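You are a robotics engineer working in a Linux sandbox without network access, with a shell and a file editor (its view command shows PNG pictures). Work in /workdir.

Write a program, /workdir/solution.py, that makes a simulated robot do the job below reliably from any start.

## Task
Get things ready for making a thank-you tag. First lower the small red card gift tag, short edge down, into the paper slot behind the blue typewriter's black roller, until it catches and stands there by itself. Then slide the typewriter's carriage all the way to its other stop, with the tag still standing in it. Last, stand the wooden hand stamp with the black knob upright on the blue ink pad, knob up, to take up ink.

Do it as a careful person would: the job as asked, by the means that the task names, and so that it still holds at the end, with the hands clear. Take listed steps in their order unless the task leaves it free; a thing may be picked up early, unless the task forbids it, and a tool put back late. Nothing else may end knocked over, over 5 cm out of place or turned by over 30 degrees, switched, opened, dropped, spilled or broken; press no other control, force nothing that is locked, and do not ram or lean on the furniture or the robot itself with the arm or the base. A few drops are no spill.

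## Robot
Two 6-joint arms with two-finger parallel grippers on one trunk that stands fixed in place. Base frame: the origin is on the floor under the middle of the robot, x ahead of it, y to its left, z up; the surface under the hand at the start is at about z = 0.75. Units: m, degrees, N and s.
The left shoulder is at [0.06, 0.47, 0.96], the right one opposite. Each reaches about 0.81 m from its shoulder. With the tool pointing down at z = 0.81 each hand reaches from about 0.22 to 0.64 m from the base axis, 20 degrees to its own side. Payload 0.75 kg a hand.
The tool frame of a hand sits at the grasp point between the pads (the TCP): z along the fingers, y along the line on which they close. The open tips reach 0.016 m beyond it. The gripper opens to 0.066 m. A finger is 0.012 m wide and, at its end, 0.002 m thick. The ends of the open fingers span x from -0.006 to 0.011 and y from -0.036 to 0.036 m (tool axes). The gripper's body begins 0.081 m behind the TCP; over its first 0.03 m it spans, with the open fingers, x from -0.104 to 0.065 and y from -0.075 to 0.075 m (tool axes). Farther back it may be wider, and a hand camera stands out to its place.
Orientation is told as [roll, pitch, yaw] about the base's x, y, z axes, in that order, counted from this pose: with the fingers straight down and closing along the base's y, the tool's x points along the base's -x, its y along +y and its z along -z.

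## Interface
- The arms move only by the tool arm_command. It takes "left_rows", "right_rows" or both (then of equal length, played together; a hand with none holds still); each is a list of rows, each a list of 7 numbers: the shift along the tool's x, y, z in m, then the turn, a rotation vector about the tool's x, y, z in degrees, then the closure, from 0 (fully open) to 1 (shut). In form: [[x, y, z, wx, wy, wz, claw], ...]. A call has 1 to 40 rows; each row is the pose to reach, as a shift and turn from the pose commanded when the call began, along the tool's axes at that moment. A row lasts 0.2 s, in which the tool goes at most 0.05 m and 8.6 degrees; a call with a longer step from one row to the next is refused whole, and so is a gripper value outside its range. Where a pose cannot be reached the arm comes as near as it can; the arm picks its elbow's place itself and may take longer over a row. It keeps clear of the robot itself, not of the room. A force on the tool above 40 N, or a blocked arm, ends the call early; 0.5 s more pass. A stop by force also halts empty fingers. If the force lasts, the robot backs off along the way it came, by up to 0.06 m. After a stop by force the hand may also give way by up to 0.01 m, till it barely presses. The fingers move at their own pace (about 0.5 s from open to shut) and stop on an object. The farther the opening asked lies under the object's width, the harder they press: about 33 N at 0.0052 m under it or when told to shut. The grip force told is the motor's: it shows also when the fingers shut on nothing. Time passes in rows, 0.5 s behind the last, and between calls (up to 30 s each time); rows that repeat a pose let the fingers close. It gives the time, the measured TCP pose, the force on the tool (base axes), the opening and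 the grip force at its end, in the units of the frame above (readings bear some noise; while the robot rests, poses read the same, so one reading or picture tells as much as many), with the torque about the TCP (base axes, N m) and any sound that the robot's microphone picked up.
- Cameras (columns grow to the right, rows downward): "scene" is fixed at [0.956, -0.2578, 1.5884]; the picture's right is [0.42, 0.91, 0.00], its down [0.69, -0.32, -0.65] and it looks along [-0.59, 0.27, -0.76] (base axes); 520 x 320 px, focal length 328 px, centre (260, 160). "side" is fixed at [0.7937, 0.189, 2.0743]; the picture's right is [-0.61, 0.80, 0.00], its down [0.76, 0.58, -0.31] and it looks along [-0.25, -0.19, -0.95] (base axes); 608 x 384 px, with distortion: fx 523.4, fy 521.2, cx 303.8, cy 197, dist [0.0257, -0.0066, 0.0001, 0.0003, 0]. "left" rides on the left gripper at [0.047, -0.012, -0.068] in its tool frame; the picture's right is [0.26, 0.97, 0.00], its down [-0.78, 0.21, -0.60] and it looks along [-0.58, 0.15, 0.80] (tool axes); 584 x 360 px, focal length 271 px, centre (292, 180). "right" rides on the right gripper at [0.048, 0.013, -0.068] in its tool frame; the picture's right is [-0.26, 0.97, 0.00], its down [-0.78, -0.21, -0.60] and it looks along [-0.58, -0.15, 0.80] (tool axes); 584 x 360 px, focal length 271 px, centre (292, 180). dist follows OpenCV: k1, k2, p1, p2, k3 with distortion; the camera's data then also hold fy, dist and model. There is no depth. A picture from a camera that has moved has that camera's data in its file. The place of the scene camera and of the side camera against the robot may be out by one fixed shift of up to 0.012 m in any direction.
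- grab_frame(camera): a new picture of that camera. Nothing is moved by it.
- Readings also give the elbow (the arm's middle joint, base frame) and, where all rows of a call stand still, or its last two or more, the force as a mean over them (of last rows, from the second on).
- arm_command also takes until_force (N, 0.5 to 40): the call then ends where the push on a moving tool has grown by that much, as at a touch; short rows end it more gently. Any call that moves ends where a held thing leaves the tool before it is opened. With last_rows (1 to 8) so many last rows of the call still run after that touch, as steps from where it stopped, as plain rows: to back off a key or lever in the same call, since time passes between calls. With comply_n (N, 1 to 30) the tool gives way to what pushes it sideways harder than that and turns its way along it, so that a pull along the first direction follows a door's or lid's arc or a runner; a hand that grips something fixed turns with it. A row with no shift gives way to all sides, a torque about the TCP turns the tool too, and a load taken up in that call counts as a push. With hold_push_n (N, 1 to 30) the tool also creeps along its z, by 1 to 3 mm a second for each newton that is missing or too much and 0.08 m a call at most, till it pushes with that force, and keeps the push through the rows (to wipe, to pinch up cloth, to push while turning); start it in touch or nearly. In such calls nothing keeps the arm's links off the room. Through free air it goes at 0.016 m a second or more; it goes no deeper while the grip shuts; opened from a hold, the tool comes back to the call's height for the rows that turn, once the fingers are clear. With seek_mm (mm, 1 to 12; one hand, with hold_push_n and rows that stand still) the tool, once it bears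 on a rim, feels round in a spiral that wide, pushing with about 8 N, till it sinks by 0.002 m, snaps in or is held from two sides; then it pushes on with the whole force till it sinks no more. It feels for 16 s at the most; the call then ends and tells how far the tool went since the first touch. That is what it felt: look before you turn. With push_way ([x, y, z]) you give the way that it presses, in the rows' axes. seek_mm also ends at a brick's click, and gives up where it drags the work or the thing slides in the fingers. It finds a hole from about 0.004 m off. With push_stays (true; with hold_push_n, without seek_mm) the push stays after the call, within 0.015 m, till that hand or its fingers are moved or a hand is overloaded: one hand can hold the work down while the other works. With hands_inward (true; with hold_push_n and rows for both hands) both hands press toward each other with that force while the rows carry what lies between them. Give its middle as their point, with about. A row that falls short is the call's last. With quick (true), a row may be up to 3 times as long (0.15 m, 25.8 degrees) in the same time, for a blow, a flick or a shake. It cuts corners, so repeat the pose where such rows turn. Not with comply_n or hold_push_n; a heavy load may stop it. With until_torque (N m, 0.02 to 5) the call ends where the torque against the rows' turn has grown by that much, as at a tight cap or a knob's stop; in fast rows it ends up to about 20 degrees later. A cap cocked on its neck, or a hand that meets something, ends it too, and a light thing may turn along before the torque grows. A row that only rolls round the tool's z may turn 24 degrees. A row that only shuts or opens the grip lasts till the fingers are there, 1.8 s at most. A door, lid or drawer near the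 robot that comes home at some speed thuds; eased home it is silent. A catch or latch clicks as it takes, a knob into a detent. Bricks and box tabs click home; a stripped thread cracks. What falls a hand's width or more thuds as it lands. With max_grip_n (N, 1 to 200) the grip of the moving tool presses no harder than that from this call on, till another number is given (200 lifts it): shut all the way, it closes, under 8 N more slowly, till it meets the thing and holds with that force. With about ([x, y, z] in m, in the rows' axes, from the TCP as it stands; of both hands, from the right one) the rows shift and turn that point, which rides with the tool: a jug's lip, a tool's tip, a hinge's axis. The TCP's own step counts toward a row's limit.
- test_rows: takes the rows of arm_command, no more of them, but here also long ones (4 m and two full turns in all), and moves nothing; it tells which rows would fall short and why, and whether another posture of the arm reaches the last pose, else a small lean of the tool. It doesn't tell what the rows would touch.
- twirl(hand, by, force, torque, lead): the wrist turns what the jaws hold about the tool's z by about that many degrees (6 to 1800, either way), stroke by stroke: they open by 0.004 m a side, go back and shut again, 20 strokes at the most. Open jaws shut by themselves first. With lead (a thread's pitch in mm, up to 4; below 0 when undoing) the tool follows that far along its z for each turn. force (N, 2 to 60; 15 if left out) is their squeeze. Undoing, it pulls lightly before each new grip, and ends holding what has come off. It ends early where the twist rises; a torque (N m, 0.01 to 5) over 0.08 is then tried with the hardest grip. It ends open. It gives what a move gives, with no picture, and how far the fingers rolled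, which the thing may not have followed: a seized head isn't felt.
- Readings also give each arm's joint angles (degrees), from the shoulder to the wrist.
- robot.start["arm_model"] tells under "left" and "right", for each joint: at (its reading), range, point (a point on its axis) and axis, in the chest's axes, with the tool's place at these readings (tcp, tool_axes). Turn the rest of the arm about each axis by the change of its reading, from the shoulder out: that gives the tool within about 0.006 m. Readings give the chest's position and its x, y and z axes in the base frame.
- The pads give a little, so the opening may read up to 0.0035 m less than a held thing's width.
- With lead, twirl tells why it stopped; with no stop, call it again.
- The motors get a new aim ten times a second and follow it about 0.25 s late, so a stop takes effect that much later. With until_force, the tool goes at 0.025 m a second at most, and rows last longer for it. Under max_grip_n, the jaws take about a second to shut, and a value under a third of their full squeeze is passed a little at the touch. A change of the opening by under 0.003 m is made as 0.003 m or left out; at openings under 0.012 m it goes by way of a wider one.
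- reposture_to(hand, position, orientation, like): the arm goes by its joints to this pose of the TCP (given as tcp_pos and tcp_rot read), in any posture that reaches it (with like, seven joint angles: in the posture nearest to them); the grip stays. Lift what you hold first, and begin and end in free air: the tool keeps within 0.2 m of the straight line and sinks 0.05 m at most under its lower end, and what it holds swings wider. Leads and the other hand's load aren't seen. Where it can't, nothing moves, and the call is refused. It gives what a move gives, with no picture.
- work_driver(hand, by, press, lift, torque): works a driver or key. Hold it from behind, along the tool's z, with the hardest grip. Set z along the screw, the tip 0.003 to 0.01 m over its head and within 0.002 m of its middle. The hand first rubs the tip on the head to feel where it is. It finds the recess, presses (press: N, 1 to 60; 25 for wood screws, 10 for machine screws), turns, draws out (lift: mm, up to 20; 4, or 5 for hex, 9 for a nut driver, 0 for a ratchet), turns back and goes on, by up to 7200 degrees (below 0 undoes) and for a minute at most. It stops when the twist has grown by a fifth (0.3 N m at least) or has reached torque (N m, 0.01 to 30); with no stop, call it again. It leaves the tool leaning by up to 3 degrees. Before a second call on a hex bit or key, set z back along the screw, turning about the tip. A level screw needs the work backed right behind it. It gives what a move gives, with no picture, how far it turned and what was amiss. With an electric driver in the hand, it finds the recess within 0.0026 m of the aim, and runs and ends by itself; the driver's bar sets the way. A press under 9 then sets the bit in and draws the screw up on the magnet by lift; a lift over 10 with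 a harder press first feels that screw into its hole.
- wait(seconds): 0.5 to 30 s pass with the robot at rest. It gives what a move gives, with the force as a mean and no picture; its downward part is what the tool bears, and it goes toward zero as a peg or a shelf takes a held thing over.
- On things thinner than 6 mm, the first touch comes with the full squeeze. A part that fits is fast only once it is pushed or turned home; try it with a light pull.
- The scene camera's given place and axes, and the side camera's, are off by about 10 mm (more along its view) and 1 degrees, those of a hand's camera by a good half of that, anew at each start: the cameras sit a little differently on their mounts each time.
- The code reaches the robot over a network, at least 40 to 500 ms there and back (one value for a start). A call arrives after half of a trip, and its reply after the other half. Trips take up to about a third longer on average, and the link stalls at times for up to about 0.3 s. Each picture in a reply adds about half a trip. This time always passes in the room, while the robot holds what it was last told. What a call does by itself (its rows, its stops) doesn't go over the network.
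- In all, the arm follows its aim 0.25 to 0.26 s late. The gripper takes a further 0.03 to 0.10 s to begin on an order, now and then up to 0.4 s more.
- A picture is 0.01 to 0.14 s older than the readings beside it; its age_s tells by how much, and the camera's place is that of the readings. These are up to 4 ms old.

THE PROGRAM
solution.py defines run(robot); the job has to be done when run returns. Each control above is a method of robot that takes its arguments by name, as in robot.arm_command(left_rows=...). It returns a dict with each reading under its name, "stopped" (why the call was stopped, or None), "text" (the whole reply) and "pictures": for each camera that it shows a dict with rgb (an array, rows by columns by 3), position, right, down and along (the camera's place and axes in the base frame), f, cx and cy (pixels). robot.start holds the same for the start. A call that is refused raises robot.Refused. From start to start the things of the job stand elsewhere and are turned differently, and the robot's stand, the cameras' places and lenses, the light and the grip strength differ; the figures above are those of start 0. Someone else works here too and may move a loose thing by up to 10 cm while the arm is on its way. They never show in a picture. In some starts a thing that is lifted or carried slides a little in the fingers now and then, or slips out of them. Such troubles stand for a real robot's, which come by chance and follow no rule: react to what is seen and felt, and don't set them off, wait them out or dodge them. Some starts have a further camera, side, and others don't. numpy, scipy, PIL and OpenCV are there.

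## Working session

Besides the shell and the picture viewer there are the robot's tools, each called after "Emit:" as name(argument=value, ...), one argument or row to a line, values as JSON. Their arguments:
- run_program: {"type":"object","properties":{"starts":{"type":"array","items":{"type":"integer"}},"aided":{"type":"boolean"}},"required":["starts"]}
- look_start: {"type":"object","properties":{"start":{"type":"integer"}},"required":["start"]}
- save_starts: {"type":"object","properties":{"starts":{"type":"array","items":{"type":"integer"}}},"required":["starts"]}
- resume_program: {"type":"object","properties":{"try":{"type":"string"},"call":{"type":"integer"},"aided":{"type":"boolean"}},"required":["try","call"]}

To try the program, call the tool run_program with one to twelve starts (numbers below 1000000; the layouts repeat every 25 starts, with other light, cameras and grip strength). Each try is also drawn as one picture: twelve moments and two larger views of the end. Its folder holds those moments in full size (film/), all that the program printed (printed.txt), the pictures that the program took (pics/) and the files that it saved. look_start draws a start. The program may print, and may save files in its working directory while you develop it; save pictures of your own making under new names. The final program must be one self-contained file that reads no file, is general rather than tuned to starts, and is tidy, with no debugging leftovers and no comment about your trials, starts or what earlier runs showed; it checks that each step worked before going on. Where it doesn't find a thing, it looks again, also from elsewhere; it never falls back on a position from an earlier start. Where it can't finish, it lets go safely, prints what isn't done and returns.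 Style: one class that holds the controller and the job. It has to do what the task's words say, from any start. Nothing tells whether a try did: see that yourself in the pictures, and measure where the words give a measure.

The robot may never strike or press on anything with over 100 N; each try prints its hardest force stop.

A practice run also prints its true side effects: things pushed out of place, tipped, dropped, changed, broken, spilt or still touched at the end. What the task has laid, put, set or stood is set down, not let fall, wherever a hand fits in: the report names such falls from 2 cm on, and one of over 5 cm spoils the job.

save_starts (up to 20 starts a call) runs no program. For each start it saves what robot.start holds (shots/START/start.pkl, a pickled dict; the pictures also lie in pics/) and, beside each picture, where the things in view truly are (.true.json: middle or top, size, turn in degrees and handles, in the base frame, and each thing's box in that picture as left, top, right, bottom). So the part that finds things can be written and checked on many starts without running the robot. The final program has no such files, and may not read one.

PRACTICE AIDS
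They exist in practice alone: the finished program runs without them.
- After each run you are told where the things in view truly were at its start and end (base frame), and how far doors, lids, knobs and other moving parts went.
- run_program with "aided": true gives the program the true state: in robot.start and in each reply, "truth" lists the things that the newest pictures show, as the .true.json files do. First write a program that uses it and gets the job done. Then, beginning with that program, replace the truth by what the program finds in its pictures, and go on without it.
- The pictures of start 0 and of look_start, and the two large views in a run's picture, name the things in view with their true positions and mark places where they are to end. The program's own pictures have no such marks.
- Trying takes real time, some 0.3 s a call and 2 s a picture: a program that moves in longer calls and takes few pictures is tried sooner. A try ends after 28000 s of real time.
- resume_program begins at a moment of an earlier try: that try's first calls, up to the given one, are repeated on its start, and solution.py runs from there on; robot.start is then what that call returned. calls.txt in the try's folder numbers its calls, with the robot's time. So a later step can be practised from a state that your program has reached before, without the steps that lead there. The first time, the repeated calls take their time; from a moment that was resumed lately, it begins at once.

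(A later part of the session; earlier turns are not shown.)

Emit:
run_program(
  starts=[26,27,28,29,30,31,32,33,34,35,36,37],
)

```text
start 26: the program ran to its end; ended at 249 s after 130 calls; force stops 1, the hardest at 40 N; side effects: none; picture: runs/027_start26/film.png
truly, at the start (base frame, m): gift tag middle [0.53, -0.28, 0.819], turned -90.0 degrees; typewriter paper slot top [0.486, 0.0, 0.833], turned -90.0 degrees; typewriter carriage middle [0.469, 0.002, 0.846], slid to 0.0 (shut 0.0, open 0.09); thanks stamp middle [0.422, 0.219, 0.784], turned 175.0 degrees; blue ink pad middle [0.568, 0.219, 0.757], turned 112.0 degrees; digit 9 key middle [0.328, -0.068, 0.819], slid to -0.0 (shut 0.0, open 0.009); digit 0 key middle [0.328, -0.09, 0.819], slid to -0.0 (shut 0.0, open 0.009); digit 8 key middle [0.328, -0.045, 0.819], slid to -0.0 (shut 0.0, open 0.009); letter o key middle [0.307, -0.079, 0.81], slid to -0.0 (shut 0.0, open 0.009); digit 7 key middle [0.328, -0.023, 0.819], slid to -0.0 (shut 0.0, open 0.009); letter i key middle [0.307, -0.056, 0.81], slid to -0.0 (shut 0.0, open 0.009); letter p key middle [0.307, -0.101, 0.81], slid to -0.0 (shut 0.0, open 0.009); letter u key middle [0.307, -0.034, 0.81], slid to -0.0 (shut 0.0, open 0.009); digit 6 key middle [0.328, 0.0, 0.819], slid to -0.0 (shut 0.0, open 0.009); letter k key middle [0.286, -0.068, 0.801], slid to -0.0 (shut 0.0, open 0.009); letter l key middle [0.286, -0.09, 0.801], slid to -0.0 (shut 0.0, open 0.009)
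truly, at the end (base frame, m): gift tag middle [0.489, 0.089, 0.883], turned -90.0 degrees; typewriter paper slot top [0.486, 0.09, 0.833], turned -90.0 degrees; typewriter carriage middle [0.469, 0.092, 0.846], slid to 0.09 (shut 0.0, open 0.09); thanks stamp middle [0.568, 0.219, 0.799], turned -158.0 degrees; blue ink pad middle [0.568, 0.219, 0.757], turned 112.0 degrees; gum arabic pot middle [0.53, -0.28, 0.784], turned -89.0 degrees; digit 1 key middle [0.328, 0.112, 0.819], slid to -0.0 (shut 0.0, open 0.009); letter q key middle [0.307, 0.101, 0.81], slid to -0.0 (shut 0.0, open 0.009); digit 2 key middle [0.328, 0.09, 0.819], slid to -0.0 (shut 0.0, open 0.009); letter p key middle [0.307, -0.101, 0.81], slid to -0.0 (shut 0.0, open 0.009); digit 0 key middle [0.328, -0.09, 0.819], slid to -0.0 (shut 0.0, open 0.009); letter a key middle [0.286, 0.09, 0.801], slid to -0.0 (shut 0.0, open 0.009); letter w key middle [0.307, 0.079, 0.81], slid to -0.0 (shut 0.0, open 0.009); digit 3 key middle [0.328, 0.067, 0.819], slid to -0.0 (shut 0.0, open 0.009); letter l key middle [0.286, -0.09, 0.801], slid to -0.0 (shut 0.0, open 0.009); letter o key middle [0.307, -0.079, 0.81], slid to -0.0 (shut 0.0, open 0.009)
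truly, parts that move: typewriter carriage slides from 0 (shut) to 90 (open) mm: 0 at the start, 0 to 90 on the way, 90 at the end; digit 9 key slides from 0 (shut) to 9 (open) mm: -0 at the start, -0 to -0 on the way, -0 at the end; digit 0 key slides from 0 (shut) to 9 (open) mm: -0 at the start, -0 to -0 on the way, -0 at the end; digit 8 key slides from 0 (shut) to 9 (open) mm: -0 at the start, -0 to -0 on the way, -0 at the end; letter o key slides from 0 (shut) to 9 (open) mm: -0 at the start, -0 to -0 on the way, -0 at the end; digit 7 key slides from 0 (shut) to 9 (open) mm: -0 at the start, -0 to -0 on the way, -0 at the end; letter i key slides from 0 (shut) to 9 (open) mm: -0 at the start, -0 to -0 on the way, -0 at the end; letter p key slides from 0 (shut) to 9 (open) mm: -0 at the start, -0 to -0 on the way, -0 at the end
The job is done.

start 27: the program ran to its end; ended at 244 s after 132 calls; force stops 0; side effects: none; picture: runs/027_start27/film.png
truly, at the start (base frame, m): gift tag middle [0.53, -0.33, 0.819], turned -90.0 degrees; typewriter paper slot top [0.486, -0.05, 0.833], turned -90.0 degrees; typewriter carriage middle [0.469, -0.048, 0.846], slid to 0.0 (shut 0.0, open 0.09); thanks stamp middle [0.394, 0.252, 0.784], turned 5.0 degrees; blue ink pad middle [0.546, 0.185, 0.757], turned 49.0 degrees; digit 8 key middle [0.328, -0.095, 0.819], slid to -0.0 (shut 0.0, open 0.009); digit 9 key middle [0.328, -0.118, 0.819], slid to -0.0 (shut 0.0, open 0.009); digit 7 key middle [0.328, -0.073, 0.819], slid to -0.0 (shut 0.0, open 0.009); digit 0 key middle [0.328, -0.14, 0.819], slid to -0.0 (shut 0.0, open 0.009); digit 6 key middle [0.328, -0.05, 0.819], slid to -0.0 (shut 0.0, open 0.009); letter i key middle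 [0.307, -0.106, 0.81], slid to -0.0 (shut 0.0, open 0.009); letter o key middle [0.307, -0.129, 0.81], slid to -0.0 (shut 0.0, open 0.009); digit 5 key middle [0.328, -0.028, 0.819], slid to -0.0 (shut 0.0, open 0.009); letter y key middle [0.307, -0.061, 0.81], slid to -0.0 (shut 0.0, open 0.009); letter p key middle [0.307, -0.151, 0.81], slid to -0.0 (shut 0.0, open 0.009); letter t key middle [0.307, -0.039, 0.81], slid to -0.0 (shut 0.0, open 0.009)
truly, at the end (base frame, m): gift tag middle [0.483, 0.035, 0.883], turned -90.0 degrees; typewriter paper slot top [0.486, 0.04, 0.833], turned -90.0 degrees; typewriter carriage middle [0.469, 0.042, 0.846], slid to 0.09 (shut 0.0, open 0.09); thanks stamp middle [0.564, 0.188, 0.799], turned 49.0 degrees; blue ink pad middle [0.546, 0.185, 0.757], turned 49.0 degrees; gum arabic pot middle [0.53, -0.33, 0.784], turned -90.0 degrees; letter p key middle [0.307, -0.151, 0.81], slid to -0.0 (shut 0.0, open 0.009); digit 0 key middle [0.328, -0.14, 0.819], slid to -0.0 (shut 0.0, open 0.009); letter o key middle [0.307, -0.129, 0.81], slid to -0.0 (shut 0.0, open 0.009); digit 9 key middle [0.328, -0.118, 0.819], slid to -0.0 (shut 0.0, open 0.009); letter l key middle [0.286, -0.14, 0.801], slid to -0.0 (shut 0.0, open 0.009); letter i key middle [0.307, -0.106, 0.81], slid to -0.0 (shut 0.0, open 0.009); letter k key middle [0.286, -0.118, 0.801], slid to -0.0 (shut 0.0, open 0.009); digit 8 key middle [0.328, -0.095, 0.819], slid to -0.0 (shut 0.0, open 0.009); letter j key middle [0.286, -0.095, 0.801], slid to -0.0 (shut 0.0, open 0.009); letter u key middle [0.307, -0.084, 0.81], slid to -0.0 (shut 0.0, open 0.009)
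truly, parts that move: typewriter carriage slides from 0 (shut) to 90 (open) mm: 0 at the start, 0 to 90 on the way, 90 at the end; digit 8 key slides from 0 (shut) to 9 (open) mm: -0 at the start, -0 to -0 on the way, -0 at the end; digit 9 key slides from 0 (shut) to 9 (open) mm: -0 at the start, -0 to -0 on the way, -0 at the end; digit 7 key slides from 0 (shut) to 9 (open) mm: -0 at the start, -0 to -0 on the way, -0 at the end; digit 0 key slides from 0 (shut) to 9 (open) mm: -0 at the start, -0 to -0 on the way, -0 at the end; digit 6 key slides from 0 (shut) to 9 (open) mm: -0 at the start, -0 to -0 on the way, -0 at the end; letter i key slides from 0 (shut) to 9 (open) mm: -0 at the start, -0 to -0 on the way, -0 at the end; letter o key slides from 0 (shut) to 9 (open) mm: -0 at the start, -0 to -0 on the way, -0 at the end
The job is done.

start 28: the program ran to its end; ended at 253 s after 125 calls; force stops 0; side effects: none; picture: runs/027_start28/film.png
truly, at the start (base frame, m): gift tag middle [0.53, -0.33, 0.819], turned -90.0 degrees; typewriter paper slot top [0.486, -0.05, 0.833], turned -90.0 degrees; typewriter carriage middle [0.469, -0.048, 0.846], slid to 0.0 (shut 0.0, open 0.09); thanks stamp middle [0.378, 0.185, 0.784], turned -127.0 degrees; blue ink pad middle [0.562, 0.267, 0.757], turned 142.0 degrees; digit 8 key middle [0.328, -0.095, 0.819], slid to -0.0 (shut 0.0, open 0.009); digit 9 key middle [0.328, -0.117, 0.819], slid to -0.0 (shut 0.0, open 0.009); digit 7 key middle [0.328, -0.072, 0.819], slid to -0.0 (shut 0.0, open 0.009); digit 0 key middle [0.328, -0.14, 0.819], slid to -0.0 (shut 0.0, open 0.009); digit 6 key middle [0.328, -0.05, 0.819], slid to -0.0 (shut 0.0, open 0.009); letter i key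 middle [0.307, -0.106, 0.81], slid to -0.0 (shut 0.0, open 0.009); letter u key middle [0.307, -0.084, 0.81], slid to -0.0 (shut 0.0, open 0.009); letter o key middle [0.307, -0.129, 0.81], slid to -0.0 (shut 0.0, open 0.009); letter y key middle [0.307, -0.061, 0.81], slid to -0.0 (shut 0.0, open 0.009); digit 5 key middle [0.328, -0.027, 0.819], slid to -0.0 (shut 0.0, open 0.009); letter p key middle [0.307, -0.151, 0.81], slid to -0.0 (shut 0.0, open 0.009)
truly, at the end (base frame, m): gift tag middle [0.484, 0.037, 0.883], turned -90.0 degrees; typewriter paper slot top [0.486, 0.04, 0.833], turned -90.0 degrees; typewriter carriage middle [0.469, 0.042, 0.846], slid to 0.09 (shut 0.0, open 0.09); thanks stamp middle [0.565, 0.266, 0.799], turned -53.0 degrees; blue ink pad middle [0.563, 0.267, 0.757], turned 142.0 degrees; gum arabic pot middle [0.53, -0.33, 0.784], turned -90.0 degrees; letter p key middle [0.307, -0.151, 0.81], slid to -0.0 (shut 0.0, open 0.009); digit 0 key middle [0.328, -0.14, 0.819], slid to -0.0 (shut 0.0, open 0.009); letter o key middle [0.307, -0.129, 0.81], slid to -0.0 (shut 0.0, open 0.009); letter l key middle [0.286, -0.14, 0.801], slid to -0.0 (shut 0.0, open 0.009); digit 9 key middle [0.328, -0.117, 0.819], slid to -0.0 (shut 0.0, open 0.009); letter k key middle [0.286, -0.117, 0.801], slid to -0.0 (shut 0.0, open 0.009); letter i key middle [0.307, -0.106, 0.81], slid to -0.0 (shut 0.0, open 0.009); digit 8 key middle [0.328, -0.095, 0.819], slid to -0.0 (shut 0.0, open 0.009); letter j key middle [0.286, -0.095, 0.801], slid to -0.0 (shut 0.0, open 0.009); letter m key middle [0.265, -0.106, 0.792], slid to -0.0 (shut 0.0, open 0.009)
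truly, parts that move: typewriter carriage slides from 0 (shut) to 90 (open) mm: 0 at the start, 0 to 90 on the way, 90 at the end; digit 8 key slides from 0 (shut) to 9 (open) mm: -0 at the start, -0 to -0 on the way, -0 at the end; digit 9 key slides from 0 (shut) to 9 (open) mm: -0 at the start, -0 to -0 on the way, -0 at the end; digit 7 key slides from 0 (shut) to 9 (open) mm: -0 at the start, -0 to -0 on the way, -0 at the end; digit 0 key slides from 0 (shut) to 9 (open) mm: -0 at the start, -0 to -0 on the way, -0 at the end; digit 6 key slides from 0 (shut) to 9 (open) mm: -0 at the start, -0 to -0 on the way, -0 at the end; letter i key slides from 0 (shut) to 9 (open) mm: -0 at the start, -0 to -0 on the way, -0 at the end; letter u key slides from 0 (shut) to 9 (open) mm: -0 at the start, -0 to -0 on the way, -0 at the end
The job is done.

start 29: the program ran to its end; ended at 247 s after 131 calls; force stops 0; side effects: none; picture: runs/027_start29/film.png
truly, at the start (base frame, m): gift tag middle [0.53, -0.33, 0.819], turned -90.0 degrees; typewriter paper slot top [0.486, -0.05, 0.833], turned -90.0 degrees; typewriter carriage middle [0.469, -0.048, 0.846], slid to 0.0 (shut 0.0, open 0.09); thanks stamp middle [0.325, 0.329, 0.784], turned -9.0 degrees; blue ink pad middle [0.612, 0.247, 0.757], turned -18.0 degrees; digit 6 key middle [0.328, -0.05, 0.819], slid to -0.0 (shut 0.0, open 0.009); digit 5 key middle [0.328, -0.028, 0.819], slid to -0.0 (shut 0.0, open 0.009); digit 7 key middle [0.328, -0.073, 0.819], slid to -0.0 (shut 0.0, open 0.009); digit 4 key middle [0.328, -0.005, 0.819], slid to -0.0 (shut 0.0, open 0.009); digit 8 key middle [0.328, -0.095, 0.819], slid to -0.0 (shut 0.0, open 0.009); letter t key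 middle [0.307, -0.039, 0.81], slid to -0.0 (shut 0.0, open 0.009); digit 3 key middle [0.328, 0.017, 0.819], slid to -0.0 (shut 0.0, open 0.009); letter y key middle [0.307, -0.061, 0.81], slid to -0.0 (shut 0.0, open 0.009); letter r key middle [0.307, -0.016, 0.81], slid to -0.0 (shut 0.0, open 0.009); letter u key middle [0.307, -0.084, 0.81], slid to -0.0 (shut 0.0, open 0.009); digit 9 key middle [0.328, -0.118, 0.819], slid to -0.0 (shut 0.0, open 0.009)
truly, at the end (base frame, m): gift tag middle [0.489, 0.035, 0.883], turned -90.0 degrees; typewriter paper slot top [0.486, 0.04, 0.833], turned -90.0 degrees; typewriter carriage middle [0.469, 0.042, 0.846], slid to 0.09 (shut 0.0, open 0.09); thanks stamp middle [0.612, 0.245, 0.799], turned 162.0 degrees; blue ink pad middle [0.613, 0.246, 0.757], turned -18.0 degrees; gum arabic pot middle [0.53, -0.33, 0.784], turned -90.0 degrees; letter p key middle [0.307, -0.151, 0.81], slid to -0.0 (shut 0.0, open 0.009); digit 0 key middle [0.328, -0.14, 0.819], slid to -0.0 (shut 0.0, open 0.009); letter o key middle [0.307, -0.129, 0.81], slid to -0.0 (shut 0.0, open 0.009); letter l key middle [0.286, -0.14, 0.801], slid to -0.0 (shut 0.0, open 0.009); digit 9 key middle [0.328, -0.118, 0.819], slid to -0.0 (shut 0.0, open 0.009); letter k key middle [0.286, -0.118, 0.801], slid to -0.0 (shut 0.0, open 0.009); letter i key middle [0.307, -0.106, 0.81], slid to -0.0 (shut 0.0, open 0.009); digit 8 key middle [0.328, -0.095, 0.819], slid to -0.0 (shut 0.0, open 0.009); letter j key middle [0.286, -0.095, 0.801], slid to -0.0 (shut 0.0, open 0.009); letter m key middle [0.265, -0.106, 0.792], slid to -0.0 (shut 0.0, open 0.009)
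truly, parts that move: typewriter carriage slides from 0 (shut) to 90 (open) mm: 0 at the start, 0 to 90 on the way, 90 at the end; digit 6 key slides from 0 (shut) to 9 (open) mm: -0 at the start, -0 to -0 on the way, -0 at the end; digit 5 key slides from 0 (shut) to 9 (open) mm: -0 at the start, -0 to -0 on the way, -0 at the end; digit 7 key slides from 0 (shut) to 9 (open) mm: -0 at the start, -0 to -0 on the way, -0 at the end; digit 4 key slides from 0 (shut) to 9 (open) mm: -0 at the start, -0 to -0 on the way, -0 at the end; digit 8 key slides from 0 (shut) to 9 (open) mm: -0 at the start, -0 to -0 on the way, -0 at the end; letter t key slides from 0 (shut) to 9 (open) mm: -0 at the start, -0 to -0 on the way, -0 at the end; digit 3 key slides from 0 (shut) to 9 (open) mm: -0 at the start, -0 to -0 on the way, -0 at the end
The job is done.

start 30: the program ran to its end; ended at 196 s after 128 calls; force stops 0; side effects: none; picture: runs/027_start30/film.png
truly, at the start (base frame, m): gift tag middle [0.53, -0.33, 0.819], turned -90.0 degrees; typewriter paper slot top [0.486, -0.05, 0.833], turned -90.0 degrees; typewriter carriage middle [0.469, -0.048, 0.846], slid to 0.0 (shut 0.0, open 0.09); thanks stamp middle [0.327, 0.297, 0.784], turned 152.0 degrees; blue ink pad middle [0.467, 0.386, 0.757], turned -17.0 degrees; digit 7 key middle [0.328, -0.073, 0.819], slid to -0.0 (shut 0.0, open 0.009); digit 6 key middle [0.328, -0.05, 0.819], slid to -0.0 (shut 0.0, open 0.009); digit 8 key middle [0.328, -0.095, 0.819], slid to -0.0 (shut 0.0, open 0.009); digit 5 key middle [0.328, -0.028, 0.819], slid to -0.0 (shut 0.0, open 0.009); digit 9 key middle [0.328, -0.118, 0.819], slid to -0.0 (shut 0.0, open 0.009); digit 4 key middle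 [0.328, -0.005, 0.819], slid to -0.0 (shut 0.0, open 0.009); letter y key middle [0.307, -0.061, 0.81], slid to -0.0 (shut 0.0, open 0.009); letter u key middle [0.307, -0.084, 0.81], slid to -0.0 (shut 0.0, open 0.009); letter t key middle [0.307, -0.039, 0.81], slid to -0.0 (shut 0.0, open 0.009); letter i key middle [0.307, -0.106, 0.81], slid to -0.0 (shut 0.0, open 0.009); letter r key middle [0.307, -0.016, 0.81], slid to -0.0 (shut 0.0, open 0.009)
truly, at the end (base frame, m): gift tag middle [0.489, 0.035, 0.883], turned -90.0 degrees; typewriter paper slot top [0.486, 0.04, 0.833], turned -90.0 degrees; typewriter carriage middle [0.469, 0.042, 0.846], slid to 0.09 (shut 0.0, open 0.09); thanks stamp middle [0.468, 0.387, 0.799], turned 179.0 degrees; blue ink pad middle [0.467, 0.386, 0.757], turned -17.0 degrees; gum arabic pot middle [0.53, -0.33, 0.784], turned -90.0 degrees; digit 0 key middle [0.328, -0.14, 0.819], slid to -0.0 (shut 0.0, open 0.009); letter p key middle [0.307, -0.151, 0.81], slid to -0.0 (shut 0.0, open 0.009); letter o key middle [0.307, -0.129, 0.81], slid to -0.0 (shut 0.0, open 0.009); digit 9 key middle [0.328, -0.118, 0.819], slid to -0.0 (shut 0.0, open 0.009); letter l key middle [0.286, -0.14, 0.801], slid to -0.0 (shut 0.0, open 0.009); letter i key middle [0.307, -0.106, 0.81], slid to -0.0 (shut 0.0, open 0.009); letter k key middle [0.286, -0.118, 0.801], slid to -0.0 (shut 0.0, open 0.009); digit 8 key middle [0.328, -0.095, 0.819], slid to -0.0 (shut 0.0, open 0.009); letter j key middle [0.286, -0.095, 0.801], slid to -0.0 (shut 0.0, open 0.009); letter u key middle [0.307, -0.084, 0.81], slid to -0.0 (shut 0.0, open 0.009)
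truly, parts that move: typewriter carriage slides from 0 (shut) to 90 (open) mm: 0 at the start, 0 to 90 on the way, 90 at the end; digit 7 key slides from 0 (shut) to 9 (open) mm: -0 at the start, -0 to -0 on the way, -0 at the end; digit 6 key slides from 0 (shut) to 9 (open) mm: -0 at the start, -0 to -0 on the way, -0 at the end; digit 8 key slides from 0 (shut) to 9 (open) mm: -0 at the start, -0 to -0 on the way, -0 at the end; digit 5 key slides from 0 (shut) to 9 (open) mm: -0 at the start, -0 to -0 on the way, -0 at the end; digit 9 key slides from 0 (shut) to 9 (open) mm: -0 at the start, -0 to -0 on the way, -0 at the end; digit 4 key slides from 0 (shut) to 9 (open) mm: -0 at the start, -0 to -0 on the way, -0 at the end; letter y key slides from 0 (shut) to 9 (open) mm: -0 at the start, -0 to -0 on the way, -0 at the end
The job is done.

start 31: the program ran to its end; ended at 207 s after 142 calls; force stops 3, the hardest at 40 N; side effects: none; picture: runs/027_start31/film.png
truly, at the start (base frame, m): gift tag middle [0.53, -0.33, 0.819], turned -90.0 degrees; typewriter paper slot top [0.486, -0.05, 0.833], turned -90.0 degrees; typewriter carriage middle [0.469, -0.048, 0.846], slid to 0.0 (shut 0.0, open 0.09); thanks stamp middle [0.31, 0.379, 0.784], turned -95.0 degrees; blue ink pad middle [0.5, 0.383, 0.757], turned 175.0 degrees; digit 8 key middle [0.328, -0.095, 0.819], slid to -0.0 (shut 0.0, open 0.009); digit 7 key middle [0.328, -0.073, 0.819], slid to -0.0 (shut 0.0, open 0.009); digit 9 key middle [0.328, -0.118, 0.819], slid to -0.0 (shut 0.0, open 0.009); digit 6 key middle [0.328, -0.05, 0.819], slid to -0.0 (shut 0.0, open 0.009); digit 0 key middle [0.328, -0.14, 0.819], slid to -0.0 (shut 0.0, open 0.009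); digit 5 key middle [0.328, -0.028, 0.819], slid to -0.0 (shut 0.0, open 0.009); letter u key middle [0.307, -0.084, 0.81], slid to -0.0 (shut 0.0, open 0.009); letter i key middle [0.307, -0.106, 0.81], slid to -0.0 (shut 0.0, open 0.009); letter o key middle [0.307, -0.129, 0.81], slid to -0.0 (shut 0.0, open 0.009); digit 4 key middle [0.328, -0.005, 0.819], slid to -0.0 (shut 0.0, open 0.009); letter t key middle [0.307, -0.039, 0.81], slid to -0.0 (shut 0.0, open 0.009)
truly, at the end (base frame, m): gift tag middle [0.483, 0.036, 0.883], turned -90.0 degrees; typewriter paper slot top [0.486, 0.04, 0.833], turned -90.0 degrees; typewriter carriage middle [0.469, 0.042, 0.846], slid to 0.09 (shut 0.0, open 0.09); thanks stamp middle [0.501, 0.383, 0.799], turned -20.0 degrees; blue ink pad middle [0.5, 0.383, 0.757], turned 175.0 degrees; gum arabic pot middle [0.53, -0.33, 0.784], turned -90.0 degrees; letter p key middle [0.308, -0.151, 0.81], slid to -0.0 (shut 0.0, open 0.009); digit 0 key middle [0.329, -0.14, 0.819], slid to -0.0 (shut 0.0, open 0.009); letter o key middle [0.307, -0.129, 0.81], slid to -0.0 (shut 0.0, open 0.009); digit 9 key middle [0.328, -0.117, 0.819], slid to -0.0 (shut 0.0, open 0.009); letter l key middle [0.287, -0.14, 0.801], slid to -0.0 (shut 0.0, open 0.009); letter i key middle [0.307, -0.106, 0.81], slid to -0.0 (shut 0.0, open 0.009); letter k key middle [0.286, -0.117, 0.801], slid to -0.0 (shut 0.0, open 0.009); digit 8 key middle [0.328, -0.095, 0.819], slid to -0.0 (shut 0.0, open 0.009); letter j key middle [0.286, -0.095, 0.801], slid to -0.0 (shut 0.0, open 0.009); letter u key middle [0.307, -0.084, 0.81], slid to -0.0 (shut 0.0, open 0.009)
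truly, parts that move: typewriter carriage slides from 0 (shut) to 90 (open) mm: 0 at the start, 0 to 90 on the way, 90 at the end; digit 8 key slides from 0 (shut) to 9 (open) mm: -0 at the start, -0 to -0 on the way, -0 at the end; digit 7 key slides from 0 (shut) to 9 (open) mm: -0 at the start, -0 to -0 on the way, -0 at the end; digit 9 key slides from 0 (shut) to 9 (open) mm: -0 at the start, -0 to -0 on the way, -0 at the end; digit 6 key slides from 0 (shut) to 9 (open) mm: -0 at the start, -0 to -0 on the way, -0 at the end; digit 0 key slides from 0 (shut) to 9 (open) mm: -0 at the start, -0 to -0 on the way, -0 at the end; digit 5 key slides from 0 (shut) to 9 (open) mm: -0 at the start, -0 to -0 on the way, -0 at the end; letter u key slides from 0 (shut) to 9 (open) mm: -0 at the start, -0 to -0 on the way, -0 at the end
The job is done.

start 32: the program ran to its end; ended at 246 s after 130 calls; force stops 1, the hardest at 40 N; side effects: none; picture: runs/027_start32/film.png
truly, at the start (base frame, m): gift tag middle [0.58, -0.33, 0.819], turned -90.0 degrees; typewriter paper slot top [0.536, -0.05, 0.833], turned -90.0 degrees; typewriter carriage middle [0.519, -0.048, 0.846], slid to 0.0 (shut 0.0, open 0.09); thanks stamp middle [0.452, 0.22, 0.784], turned -128.0 degrees; blue ink pad middle [0.665, 0.221, 0.757], turned -44.0 degrees; digit 8 key middle [0.378, -0.095, 0.819], slid to -0.0 (shut 0.0, open 0.009); digit 9 key middle [0.378, -0.117, 0.819], slid to -0.0 (shut 0.0, open 0.009); digit 7 key middle [0.378, -0.072, 0.819], slid to -0.0 (shut 0.0, open 0.009); digit 0 key middle [0.378, -0.14, 0.819], slid to -0.0 (shut 0.0, open 0.009); digit 6 key middle [0.378, -0.05, 0.819], slid to -0.0 (shut 0.0, open 0.009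); letter i key middle [0.357, -0.106, 0.81], slid to -0.0 (shut 0.0, open 0.009); letter u key middle [0.357, -0.084, 0.81], slid to -0.0 (shut 0.0, open 0.009); letter o key middle [0.357, -0.129, 0.81], slid to -0.0 (shut 0.0, open 0.009); letter y key middle [0.357, -0.061, 0.81], slid to -0.0 (shut 0.0, open 0.009); digit 5 key middle [0.378, -0.027, 0.819], slid to -0.0 (shut 0.0, open 0.009); letter p key middle [0.357, -0.151, 0.81], slid to -0.0 (shut 0.0, open 0.009)
truly, at the end (base frame, m): gift tag middle [0.534, 0.034, 0.883], turned -90.0 degrees; typewriter paper slot top [0.536, 0.04, 0.833], turned -90.0 degrees; typewriter carriage middle [0.519, 0.042, 0.846], slid to 0.09 (shut 0.0, open 0.09); thanks stamp middle [0.667, 0.219, 0.799], turned -89.0 degrees; blue ink pad middle [0.665, 0.221, 0.757], turned -44.0 degrees; gum arabic pot middle [0.58, -0.33, 0.784], turned -90.0 degrees; letter p key middle [0.357, -0.151, 0.81], slid to -0.0 (shut 0.0, open 0.009); digit 0 key middle [0.378, -0.14, 0.819], slid to -0.0 (shut 0.0, open 0.009); letter l key middle [0.336, -0.14, 0.801], slid to -0.0 (shut 0.0, open 0.009); letter o key middle [0.357, -0.129, 0.81], slid to -0.0 (shut 0.0, open 0.009); digit 9 key middle [0.378, -0.117, 0.819], slid to -0.0 (shut 0.0, open 0.009); letter k key middle [0.336, -0.117, 0.801], slid to -0.0 (shut 0.0, open 0.009); letter i key middle [0.357, -0.106, 0.81], slid to -0.0 (shut 0.0, open 0.009); digit 8 key middle [0.378, -0.095, 0.819], slid to -0.0 (shut 0.0, open 0.009); letter m key middle [0.315, -0.106, 0.792], slid to -0.0 (shut 0.0, open 0.009); letter j key middle [0.336, -0.095, 0.801], slid to -0.0 (shut 0.0, open 0.009)
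truly, parts that move: typewriter carriage slides from 0 (shut) to 90 (open) mm: 0 at the start, 0 to 90 on the way, 90 at the end; digit 8 key slides from 0 (shut) to 9 (open) mm: -0 at the start, -0 to -0 on the way, -0 at the end; digit 9 key slides from 0 (shut) to 9 (open) mm: -0 at the start, -0 to -0 on the way, -0 at the end; digit 7 key slides from 0 (shut) to 9 (open) mm: -0 at the start, -0 to -0 on the way, -0 at the end; digit 0 key slides from 0 (shut) to 9 (open) mm: -0 at the start, -0 to -0 on the way, -0 at the end; digit 6 key slides from 0 (shut) to 9 (open) mm: -0 at the start, -0 to -0 on the way, -0 at the end; letter i key slides from 0 (shut) to 9 (open) mm: -0 at the start, -0 to -0 on the way, -0 at the end; letter u key slides from 0 (shut) to 9 (open) mm: -0 at the start, -0 to -0 on the way, -0 at the end
The job is done.

start 33: the program ran to its end; ended at 210 s after 125 calls; force stops 0; side effects: none; picture: runs/027_start33/film.png
truly, at the start (base frame, m): gift tag middle [0.53, -0.33, 0.819], turned -90.0 degrees; typewriter paper slot top [0.486, -0.05, 0.833], turned -90.0 degrees; typewriter carriage middle [0.469, -0.048, 0.846], slid to 0.0 (shut 0.0, open 0.09); thanks stamp middle [0.333, 0.181, 0.784], turned -110.0 degrees; blue ink pad middle [0.519, 0.255, 0.757], turned -25.0 degrees; digit 7 key middle [0.328, -0.072, 0.819], slid to -0.0 (shut 0.0, open 0.009); digit 8 key middle [0.328, -0.095, 0.819], slid to -0.0 (shut 0.0, open 0.009); digit 6 key middle [0.328, -0.05, 0.819], slid to -0.0 (shut 0.0, open 0.009); digit 9 key middle [0.328, -0.117, 0.819], slid to -0.0 (shut 0.0, open 0.009); digit 5 key middle [0.328, -0.027, 0.819], slid to -0.0 (shut 0.0, open 0.009); digit 0 key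 middle [0.328, -0.14, 0.819], slid to -0.0 (shut 0.0, open 0.009); digit 4 key middle [0.328, -0.005, 0.819], slid to -0.0 (shut 0.0, open 0.009); letter u key middle [0.307, -0.084, 0.81], slid to -0.0 (shut 0.0, open 0.009); letter y key middle [0.307, -0.061, 0.81], slid to -0.0 (shut 0.0, open 0.009); letter i key middle [0.307, -0.106, 0.81], slid to -0.0 (shut 0.0, open 0.009); letter t key middle [0.307, -0.039, 0.81], slid to -0.0 (shut 0.0, open 0.009)
truly, at the end (base frame, m): gift tag middle [0.483, 0.036, 0.883], turned -90.0 degrees; typewriter paper slot top [0.486, 0.04, 0.833], turned -90.0 degrees; typewriter carriage middle [0.469, 0.042, 0.846], slid to 0.09 (shut 0.0, open 0.09); thanks stamp middle [0.522, 0.255, 0.799], turned 156.0 degrees; blue ink pad middle [0.52, 0.255, 0.757], turned -25.0 degrees; gum arabic pot middle [0.53, -0.33, 0.784], turned -90.0 degrees; letter p key middle [0.307, -0.151, 0.81], slid to -0.0 (shut 0.0, open 0.009); digit 0 key middle [0.328, -0.14, 0.819], slid to -0.0 (shut 0.0, open 0.009); letter o key middle [0.307, -0.129, 0.81], slid to -0.0 (shut 0.0, open 0.009); digit 9 key middle [0.328, -0.117, 0.819], slid to -0.0 (shut 0.0, open 0.009); letter l key middle [0.286, -0.14, 0.801], slid to -0.0 (shut 0.0, open 0.009); letter i key middle [0.307, -0.106, 0.81], slid to -0.0 (shut 0.0, open 0.009); letter k key middle [0.286, -0.117, 0.801], slid to -0.0 (shut 0.0, open 0.009); digit 8 key middle [0.328, -0.095, 0.819], slid to -0.0 (shut 0.0, open 0.009); letter j key middle [0.286, -0.095, 0.801], slid to -0.0 (shut 0.0, open 0.009); letter u key middle [0.307, -0.084, 0.81], slid to -0.0 (shut 0.0, open 0.009)
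truly, parts that move: typewriter carriage slides from 0 (shut) to 90 (open) mm: 0 at the start, 0 to 90 on the way, 90 at the end; digit 7 key slides from 0 (shut) to 9 (open) mm: -0 at the start, -0 to -0 on the way, -0 at the end; digit 8 key slides from 0 (shut) to 9 (open) mm: -0 at the start, -0 to -0 on the way, -0 at the end; digit 6 key slides from 0 (shut) to 9 (open) mm: -0 at the start, -0 to -0 on the way, -0 at the end; digit 9 key slides from 0 (shut) to 9 (open) mm: -0 at the start, -0 to -0 on the way, -0 at the end; digit 5 key slides from 0 (shut) to 9 (open) mm: -0 at the start, -0 to -0 on the way, -0 at the end; digit 0 key slides from 0 (shut) to 9 (open) mm: -0 at the start, -0 to -0 on the way, -0 at the end; digit 4 key slides from 0 (shut) to 9 (open) mm: -0 at the start, -0 to -0 on the way, -0 at the end
The job is done.

start 34: the program ran to its end; ended at 222 s after 126 calls; force stops 0; side effects: none; picture: runs/027_start34/film.png
truly, at the start (base frame, m): gift tag middle [0.53, -0.33, 0.819], turned -90.0 degrees; typewriter paper slot top [0.486, -0.05, 0.833], turned -90.0 degrees; typewriter carriage middle [0.469, -0.048, 0.846], slid to 0.0 (shut 0.0, open 0.09); thanks stamp middle [0.382, 0.171, 0.784], turned -120.0 degrees; blue ink pad middle [0.577, 0.358, 0.757], turned 115.0 degrees; digit 8 key middle [0.328, -0.095, 0.819], slid to -0.0 (shut 0.0, open 0.009); digit 7 key middle [0.328, -0.072, 0.819], slid to -0.0 (shut 0.0, open 0.009); digit 9 key middle [0.328, -0.117, 0.819], slid to -0.0 (shut 0.0, open 0.009); digit 6 key middle [0.328, -0.05, 0.819], slid to -0.0 (shut 0.0, open 0.009); digit 0 key middle [0.328, -0.14, 0.819], slid to -0.0 (shut 0.0, open 0.009); digit 5 key middle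 [0.328, -0.027, 0.819], slid to -0.0 (shut 0.0, open 0.009); letter u key middle [0.307, -0.084, 0.81], slid to -0.0 (shut 0.0, open 0.009); letter i key middle [0.307, -0.106, 0.81], slid to -0.0 (shut 0.0, open 0.009); letter y key middle [0.307, -0.061, 0.81], slid to -0.0 (shut 0.0, open 0.009); letter o key middle [0.307, -0.129, 0.81], slid to -0.0 (shut 0.0, open 0.009); digit 4 key middle [0.328, -0.005, 0.819], slid to -0.0 (shut 0.0, open 0.009)
truly, at the end (base frame, m): gift tag middle [0.489, 0.034, 0.883], turned -90.0 degrees; typewriter paper slot top [0.486, 0.04, 0.833], turned -90.0 degrees; typewriter carriage middle [0.469, 0.042, 0.846], slid to 0.09 (shut 0.0, open 0.09); thanks stamp middle [0.579, 0.358, 0.799], turned -65.0 degrees; blue ink pad middle [0.578, 0.358, 0.757], turned 115.0 degrees; gum arabic pot middle [0.53, -0.33, 0.784], turned -90.0 degrees; letter p key middle [0.307, -0.151, 0.81], slid to -0.0 (shut 0.0, open 0.009); digit 0 key middle [0.328, -0.14, 0.819], slid to -0.0 (shut 0.0, open 0.009); letter o key middle [0.307, -0.129, 0.81], slid to -0.0 (shut 0.0, open 0.009); letter l key middle [0.286, -0.14, 0.801], slid to -0.0 (shut 0.0, open 0.009); digit 9 key middle [0.328, -0.117, 0.819], slid to -0.0 (shut 0.0, open 0.009); letter k key middle [0.286, -0.117, 0.801], slid to -0.0 (shut 0.0, open 0.009); letter i key middle [0.307, -0.106, 0.81], slid to -0.0 (shut 0.0, open 0.009); digit 8 key middle [0.328, -0.095, 0.819], slid to -0.0 (shut 0.0, open 0.009); letter j key middle [0.286, -0.095, 0.801], slid to -0.0 (shut 0.0, open 0.009); letter u key middle [0.307, -0.084, 0.81], slid to -0.0 (shut 0.0, open 0.009)
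truly, parts that move: typewriter carriage slides from 0 (shut) to 90 (open) mm: 0 at the start, 0 to 90 on the way, 90 at the end; digit 8 key slides from 0 (shut) to 9 (open) mm: -0 at the start, -0 to -0 on the way, -0 at the end; digit 7 key slides from 0 (shut) to 9 (open) mm: -0 at the start, -0 to -0 on the way, -0 at the end; digit 9 key slides from 0 (shut) to 9 (open) mm: -0 at the start, -0 to -0 on the way, -0 at the end; digit 6 key slides from 0 (shut) to 9 (open) mm: -0 at the start, -0 to -0 on the way, -0 at the end; digit 0 key slides from 0 (shut) to 9 (open) mm: -0 at the start, -0 to -0 on the way, -0 at the end; digit 5 key slides from 0 (shut) to 9 (open) mm: -0 at the start, -0 to -0 on the way, -0 at the end; letter u key slides from 0 (shut) to 9 (open) mm: -0 at the start, -0 to -0 on the way, -0 at the end
The job is done.

start 35: the program ran to its end; ended at 232 s after 136 calls; force stops 0; side effects: none; picture: runs/027_start35/film.png
truly, at the start (base frame, m): gift tag middle [0.53, -0.33, 0.819], turned -90.0 degrees; typewriter paper slot top [0.486, -0.05, 0.833], turned -90.0 degrees; typewriter carriage middle [0.469, -0.048, 0.846], slid to 0.0 (shut 0.0, open 0.09); thanks stamp middle [0.288, 0.222, 0.784], turned 63.0 degrees; blue ink pad middle [0.551, 0.187, 0.757], turned -136.0 degrees; digit 8 key middle [0.328, -0.095, 0.819], slid to -0.0 (shut 0.0, open 0.009); digit 7 key middle [0.328, -0.072, 0.819], slid to -0.0 (shut 0.0, open 0.009); digit 9 key middle [0.328, -0.117, 0.819], slid to -0.0 (shut 0.0, open 0.009); digit 6 key middle [0.328, -0.05, 0.819], slid to -0.0 (shut 0.0, open 0.009); digit 0 key middle [0.328, -0.14, 0.819], slid to -0.0 (shut 0.0, open 0.009); digit 5 key middle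 [0.328, -0.027, 0.819], slid to -0.0 (shut 0.0, open 0.009); digit 1 key middle [0.328, 0.063, 0.819], slid to -0.0 (shut 0.0, open 0.009); letter u key middle [0.307, -0.084, 0.81], slid to -0.0 (shut 0.0, open 0.009); letter i key middle [0.307, -0.106, 0.81], slid to -0.0 (shut 0.0, open 0.009); letter y key middle [0.307, -0.061, 0.81], slid to -0.0 (shut 0.0, open 0.009); letter o key middle [0.307, -0.129, 0.81], slid to -0.0 (shut 0.0, open 0.009)
truly, at the end (base frame, m): gift tag middle [0.489, 0.037, 0.883], turned -90.0 degrees; typewriter paper slot top [0.486, 0.04, 0.833], turned -90.0 degrees; typewriter carriage middle [0.469, 0.042, 0.846], slid to 0.09 (shut 0.0, open 0.09); thanks stamp middle [0.562, 0.193, 0.799], turned 89.0 degrees; blue ink pad middle [0.552, 0.186, 0.757], turned -136.0 degrees; gum arabic pot middle [0.53, -0.33, 0.784], turned -90.0 degrees; letter p key middle [0.307, -0.151, 0.81], slid to -0.0 (shut 0.0, open 0.009); digit 0 key middle [0.328, -0.14, 0.819], slid to -0.0 (shut 0.0, open 0.009); letter o key middle [0.307, -0.129, 0.81], slid to -0.0 (shut 0.0, open 0.009); digit 9 key middle [0.328, -0.117, 0.819], slid to -0.0 (shut 0.0, open 0.009); letter l key middle [0.286, -0.14, 0.801], slid to -0.0 (shut 0.0, open 0.009); letter i key middle [0.307, -0.106, 0.81], slid to -0.0 (shut 0.0, open 0.009); letter k key middle [0.286, -0.117, 0.801], slid to -0.0 (shut 0.0, open 0.009); digit 8 key middle [0.328, -0.095, 0.819], slid to -0.0 (shut 0.0, open 0.009); letter j key middle [0.286, -0.095, 0.801], slid to -0.0 (shut 0.0, open 0.009); letter u key middle [0.307, -0.084, 0.81], slid to -0.0 (shut 0.0, open 0.009)
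truly, parts that move: typewriter carriage slides from 0 (shut) to 90 (open) mm: 0 at the start, 0 to 90 on the way, 90 at the end; digit 8 key slides from 0 (shut) to 9 (open) mm: -0 at the start, -0 to -0 on the way, -0 at the end; digit 7 key slides from 0 (shut) to 9 (open) mm: -0 at the start, -0 to -0 on the way, -0 at the end; digit 9 key slides from 0 (shut) to 9 (open) mm: -0 at the start, -0 to -0 on the way, -0 at the end; digit 6 key slides from 0 (shut) to 9 (open) mm: -0 at the start, -0 to -0 on the way, -0 at the end; digit 0 key slides from 0 (shut) to 9 (open) mm: -0 at the start, -0 to -0 on the way, -0 at the end; digit 5 key slides from 0 (shut) to 9 (open) mm: -0 at the start, -0 to -0 on the way, -0 at the end; digit 1 key slides from 0 (shut) to 9 (open) mm: -0 at the start, -0 to -0 on the way, -0 at the end
The job is done.

start 36: the program ran to its end; ended at 262 s after 160 calls; force stops 3, the hardest at 40 N; side effects: none; picture: runs/027_start36/film.png
truly, at the start (base frame, m): gift tag middle [0.53, -0.33, 0.819], turned -90.0 degrees; typewriter paper slot top [0.486, -0.05, 0.833], turned -90.0 degrees; typewriter carriage middle [0.469, -0.048, 0.846], slid to 0.0 (shut 0.0, open 0.09); thanks stamp middle [0.403, 0.376, 0.784], turned 6.0 degrees; blue ink pad middle [0.543, 0.247, 0.757], turned 165.0 degrees; digit 8 key middle [0.328, -0.095, 0.819], slid to -0.0 (shut 0.0, open 0.009); digit 7 key middle [0.328, -0.072, 0.819], slid to -0.0 (shut 0.0, open 0.009); digit 9 key middle [0.328, -0.117, 0.819], slid to -0.0 (shut 0.0, open 0.009); digit 6 key middle [0.328, -0.05, 0.819], slid to -0.0 (shut 0.0, open 0.009); digit 0 key middle [0.328, -0.14, 0.819], slid to -0.0 (shut 0.0, open 0.009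); digit 5 key middle [0.328, -0.027, 0.819], slid to -0.0 (shut 0.0, open 0.009); letter u key middle [0.307, -0.084, 0.81], slid to -0.0 (shut 0.0, open 0.009); letter i key middle [0.307, -0.106, 0.81], slid to -0.0 (shut 0.0, open 0.009); letter y key middle [0.307, -0.061, 0.81], slid to -0.0 (shut 0.0, open 0.009); digit 4 key middle [0.328, -0.005, 0.819], slid to -0.0 (shut 0.0, open 0.009); letter o key middle [0.307, -0.129, 0.81], slid to -0.0 (shut 0.0, open 0.009)
truly, at the end (base frame, m): gift tag middle [0.483, 0.036, 0.883], turned -90.0 degrees; typewriter paper slot top [0.486, 0.04, 0.833], turned -90.0 degrees; typewriter carriage middle [0.469, 0.042, 0.846], slid to 0.09 (shut 0.0, open 0.09); thanks stamp middle [0.543, 0.246, 0.799], turned 150.0 degrees; blue ink pad middle [0.543, 0.247, 0.757], turned 165.0 degrees; gum arabic pot middle [0.53, -0.33, 0.784], turned -90.0 degrees; letter p key middle [0.307, -0.151, 0.81], slid to -0.0 (shut 0.0, open 0.009); digit 0 key middle [0.328, -0.14, 0.819], slid to -0.0 (shut 0.0, open 0.009); letter o key middle [0.307, -0.129, 0.81], slid to -0.0 (shut 0.0, open 0.009); letter l key middle [0.286, -0.14, 0.801], slid to -0.0 (shut 0.0, open 0.009); digit 9 key middle [0.328, -0.117, 0.819], slid to -0.0 (shut 0.0, open 0.009); letter k key middle [0.286, -0.117, 0.801], slid to -0.0 (shut 0.0, open 0.009); letter i key middle [0.307, -0.106, 0.81], slid to -0.0 (shut 0.0, open 0.009); digit 8 key middle [0.328, -0.095, 0.819], slid to -0.0 (shut 0.0, open 0.009); letter j key middle [0.286, -0.095, 0.801], slid to -0.0 (shut 0.0, open 0.009); letter m key middle [0.265, -0.106, 0.792], slid to -0.0 (shut 0.0, open 0.009)
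truly, parts that move: typewriter carriage slides from 0 (shut) to 90 (open) mm: 0 at the start, 0 to 90 on the way, 90 at the end; digit 8 key slides from 0 (shut) to 9 (open) mm: -0 at the start, -0 to -0 on the way, -0 at the end; digit 7 key slides from 0 (shut) to 9 (open) mm: -0 at the start, -0 to -0 on the way, -0 at the end; digit 9 key slides from 0 (shut) to 9 (open) mm: -0 at the start, -0 to -0 on the way, -0 at the end; digit 6 key slides from 0 (shut) to 9 (open) mm: -0 at the start, -0 to -0 on the way, -0 at the end; digit 0 key slides from 0 (shut) to 9 (open) mm: -0 at the start, -0 to -0 on the way, -0 at the end; digit 5 key slides from 0 (shut) to 9 (open) mm: -0 at the start, -0 to -0 on the way, -0 at the end; letter u key slides from 0 (shut) to 9 (open) mm: -0 at the start, -0 to -0 on the way, -0 at the end
[ink_stamp pic 39] Setback: there is no clear way to the pad with the stamp held like this.
The job is done.

start 37: the program ran to its end; ended at 261 s after 138 calls; force stops 2, the hardest at 40 N; side effects: none; picture: runs/027_start37/film.png
truly, at the start (base frame, m): gift tag middle [0.53, -0.33, 0.819], turned -90.0 degrees; typewriter paper slot top [0.486, -0.05, 0.833], turned -90.0 degrees; typewriter carriage middle [0.469, -0.048, 0.846], slid to 0.0 (shut 0.0, open 0.09); thanks stamp middle [0.23, 0.145, 0.784], turned 160.0 degrees; blue ink pad middle [0.586, 0.348, 0.757], turned -97.0 degrees; digit 8 key middle [0.328, -0.095, 0.819], slid to -0.0 (shut 0.0, open 0.009); digit 7 key middle [0.328, -0.073, 0.819], slid to -0.0 (shut 0.0, open 0.009); digit 9 key middle [0.328, -0.118, 0.819], slid to -0.0 (shut 0.0, open 0.009); digit 6 key middle [0.328, -0.05, 0.819], slid to -0.0 (shut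 0.0, open 0.009); digit 0 key middle [0.328, -0.14, 0.819], slid to -0.0 (shut 0.0, open 0.009); letter u key middle [0.307, -0.084, 0.81], slid to -0.0 (shut 0.0, open 0.009); letter i key middle [0.307, -0.106, 0.81], slid to -0.0 (shut 0.0, open 0.009); letter y key middle [0.307, -0.061, 0.81], slid to -0.0 (shut 0.0, open 0.009); letter o key middle [0.307, -0.129, 0.81], slid to -0.0 (shut 0.0, open 0.009); digit 5 key middle [0.328, -0.028, 0.819], slid to -0.0 (shut 0.0, open 0.009); letter t key middle [0.307, -0.039, 0.81], slid to -0.0 (shut 0.0, open 0.009)
truly, at the end (base frame, m): gift tag middle [0.489, 0.038, 0.883], turned -90.0 degrees; typewriter paper slot top [0.486, 0.041, 0.833], turned -90.0 degrees; typewriter carriage middle [0.469, 0.043, 0.846], slid to 0.09 (shut 0.0, open 0.09); thanks stamp middle [0.588, 0.348, 0.799], turned 99.0 degrees; blue ink pad middle [0.586, 0.348, 0.757], turned -96.0 degrees; gum arabic pot middle [0.53, -0.33, 0.784], turned -90.0 degrees; letter p key middle [0.308, -0.151, 0.81], slid to -0.0 (shut 0.0, open 0.009); digit 0 key middle [0.329, -0.14, 0.819], slid to -0.0 (shut 0.0, open 0.009); letter o key middle [0.308, -0.129, 0.81], slid to -0.0 (shut 0.0, open 0.009); letter l key middle [0.287, -0.14, 0.801], slid to -0.0 (shut 0.0, open 0.009); digit 9 key middle [0.329, -0.117, 0.819], slid to -0.0 (shut 0.0, open 0.009); letter k key middle [0.287, -0.117, 0.801], slid to -0.0 (shut 0.0, open 0.009); letter i key middle [0.307, -0.106, 0.81], slid to -0.0 (shut 0.0, open 0.009); digit 8 key middle [0.328, -0.095, 0.819], slid to -0.0 (shut 0.0, open 0.009); letter j key middle [0.286, -0.095, 0.801], slid to -0.0 (shut 0.0, open 0.009); letter m key middle [0.265, -0.106, 0.792], slid to -0.0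 (shut 0.0, open 0.009)
truly, parts that move: typewriter carriage slides from 0 (shut) to 90 (open) mm: 0 at the start, 0 to 90 on the way, 90 at the end; digit 8 key slides from 0 (shut) to 9 (open) mm: -0 at the start, -0 to -0 on the way, -0 at the end; digit 7 key slides from 0 (shut) to 9 (open) mm: -0 at the start, -0 to -0 on the way, -0 at the end; digit 9 key slides from 0 (shut) to 9 (open) mm: -0 at the start, -0 to -0 on the way, -0 at the end; digit 6 key slides from 0 (shut) to 9 (open) mm: -0 at the start, -0 to -0 on the way, -0 at the end; digit 0 key slides from 0 (shut) to 9 (open) mm: -0 at the start, -0 to -0 on the way, -0 at the end; letter u key slides from 0 (shut) to 9 (open) mm: -0 at the start, -0 to -0 on the way, -0 at the end; letter i key slides from 0 (shut) to 9 (open) mm: -0 at the start, -0 to -0 on the way, -0 at the end
The job is done.
```

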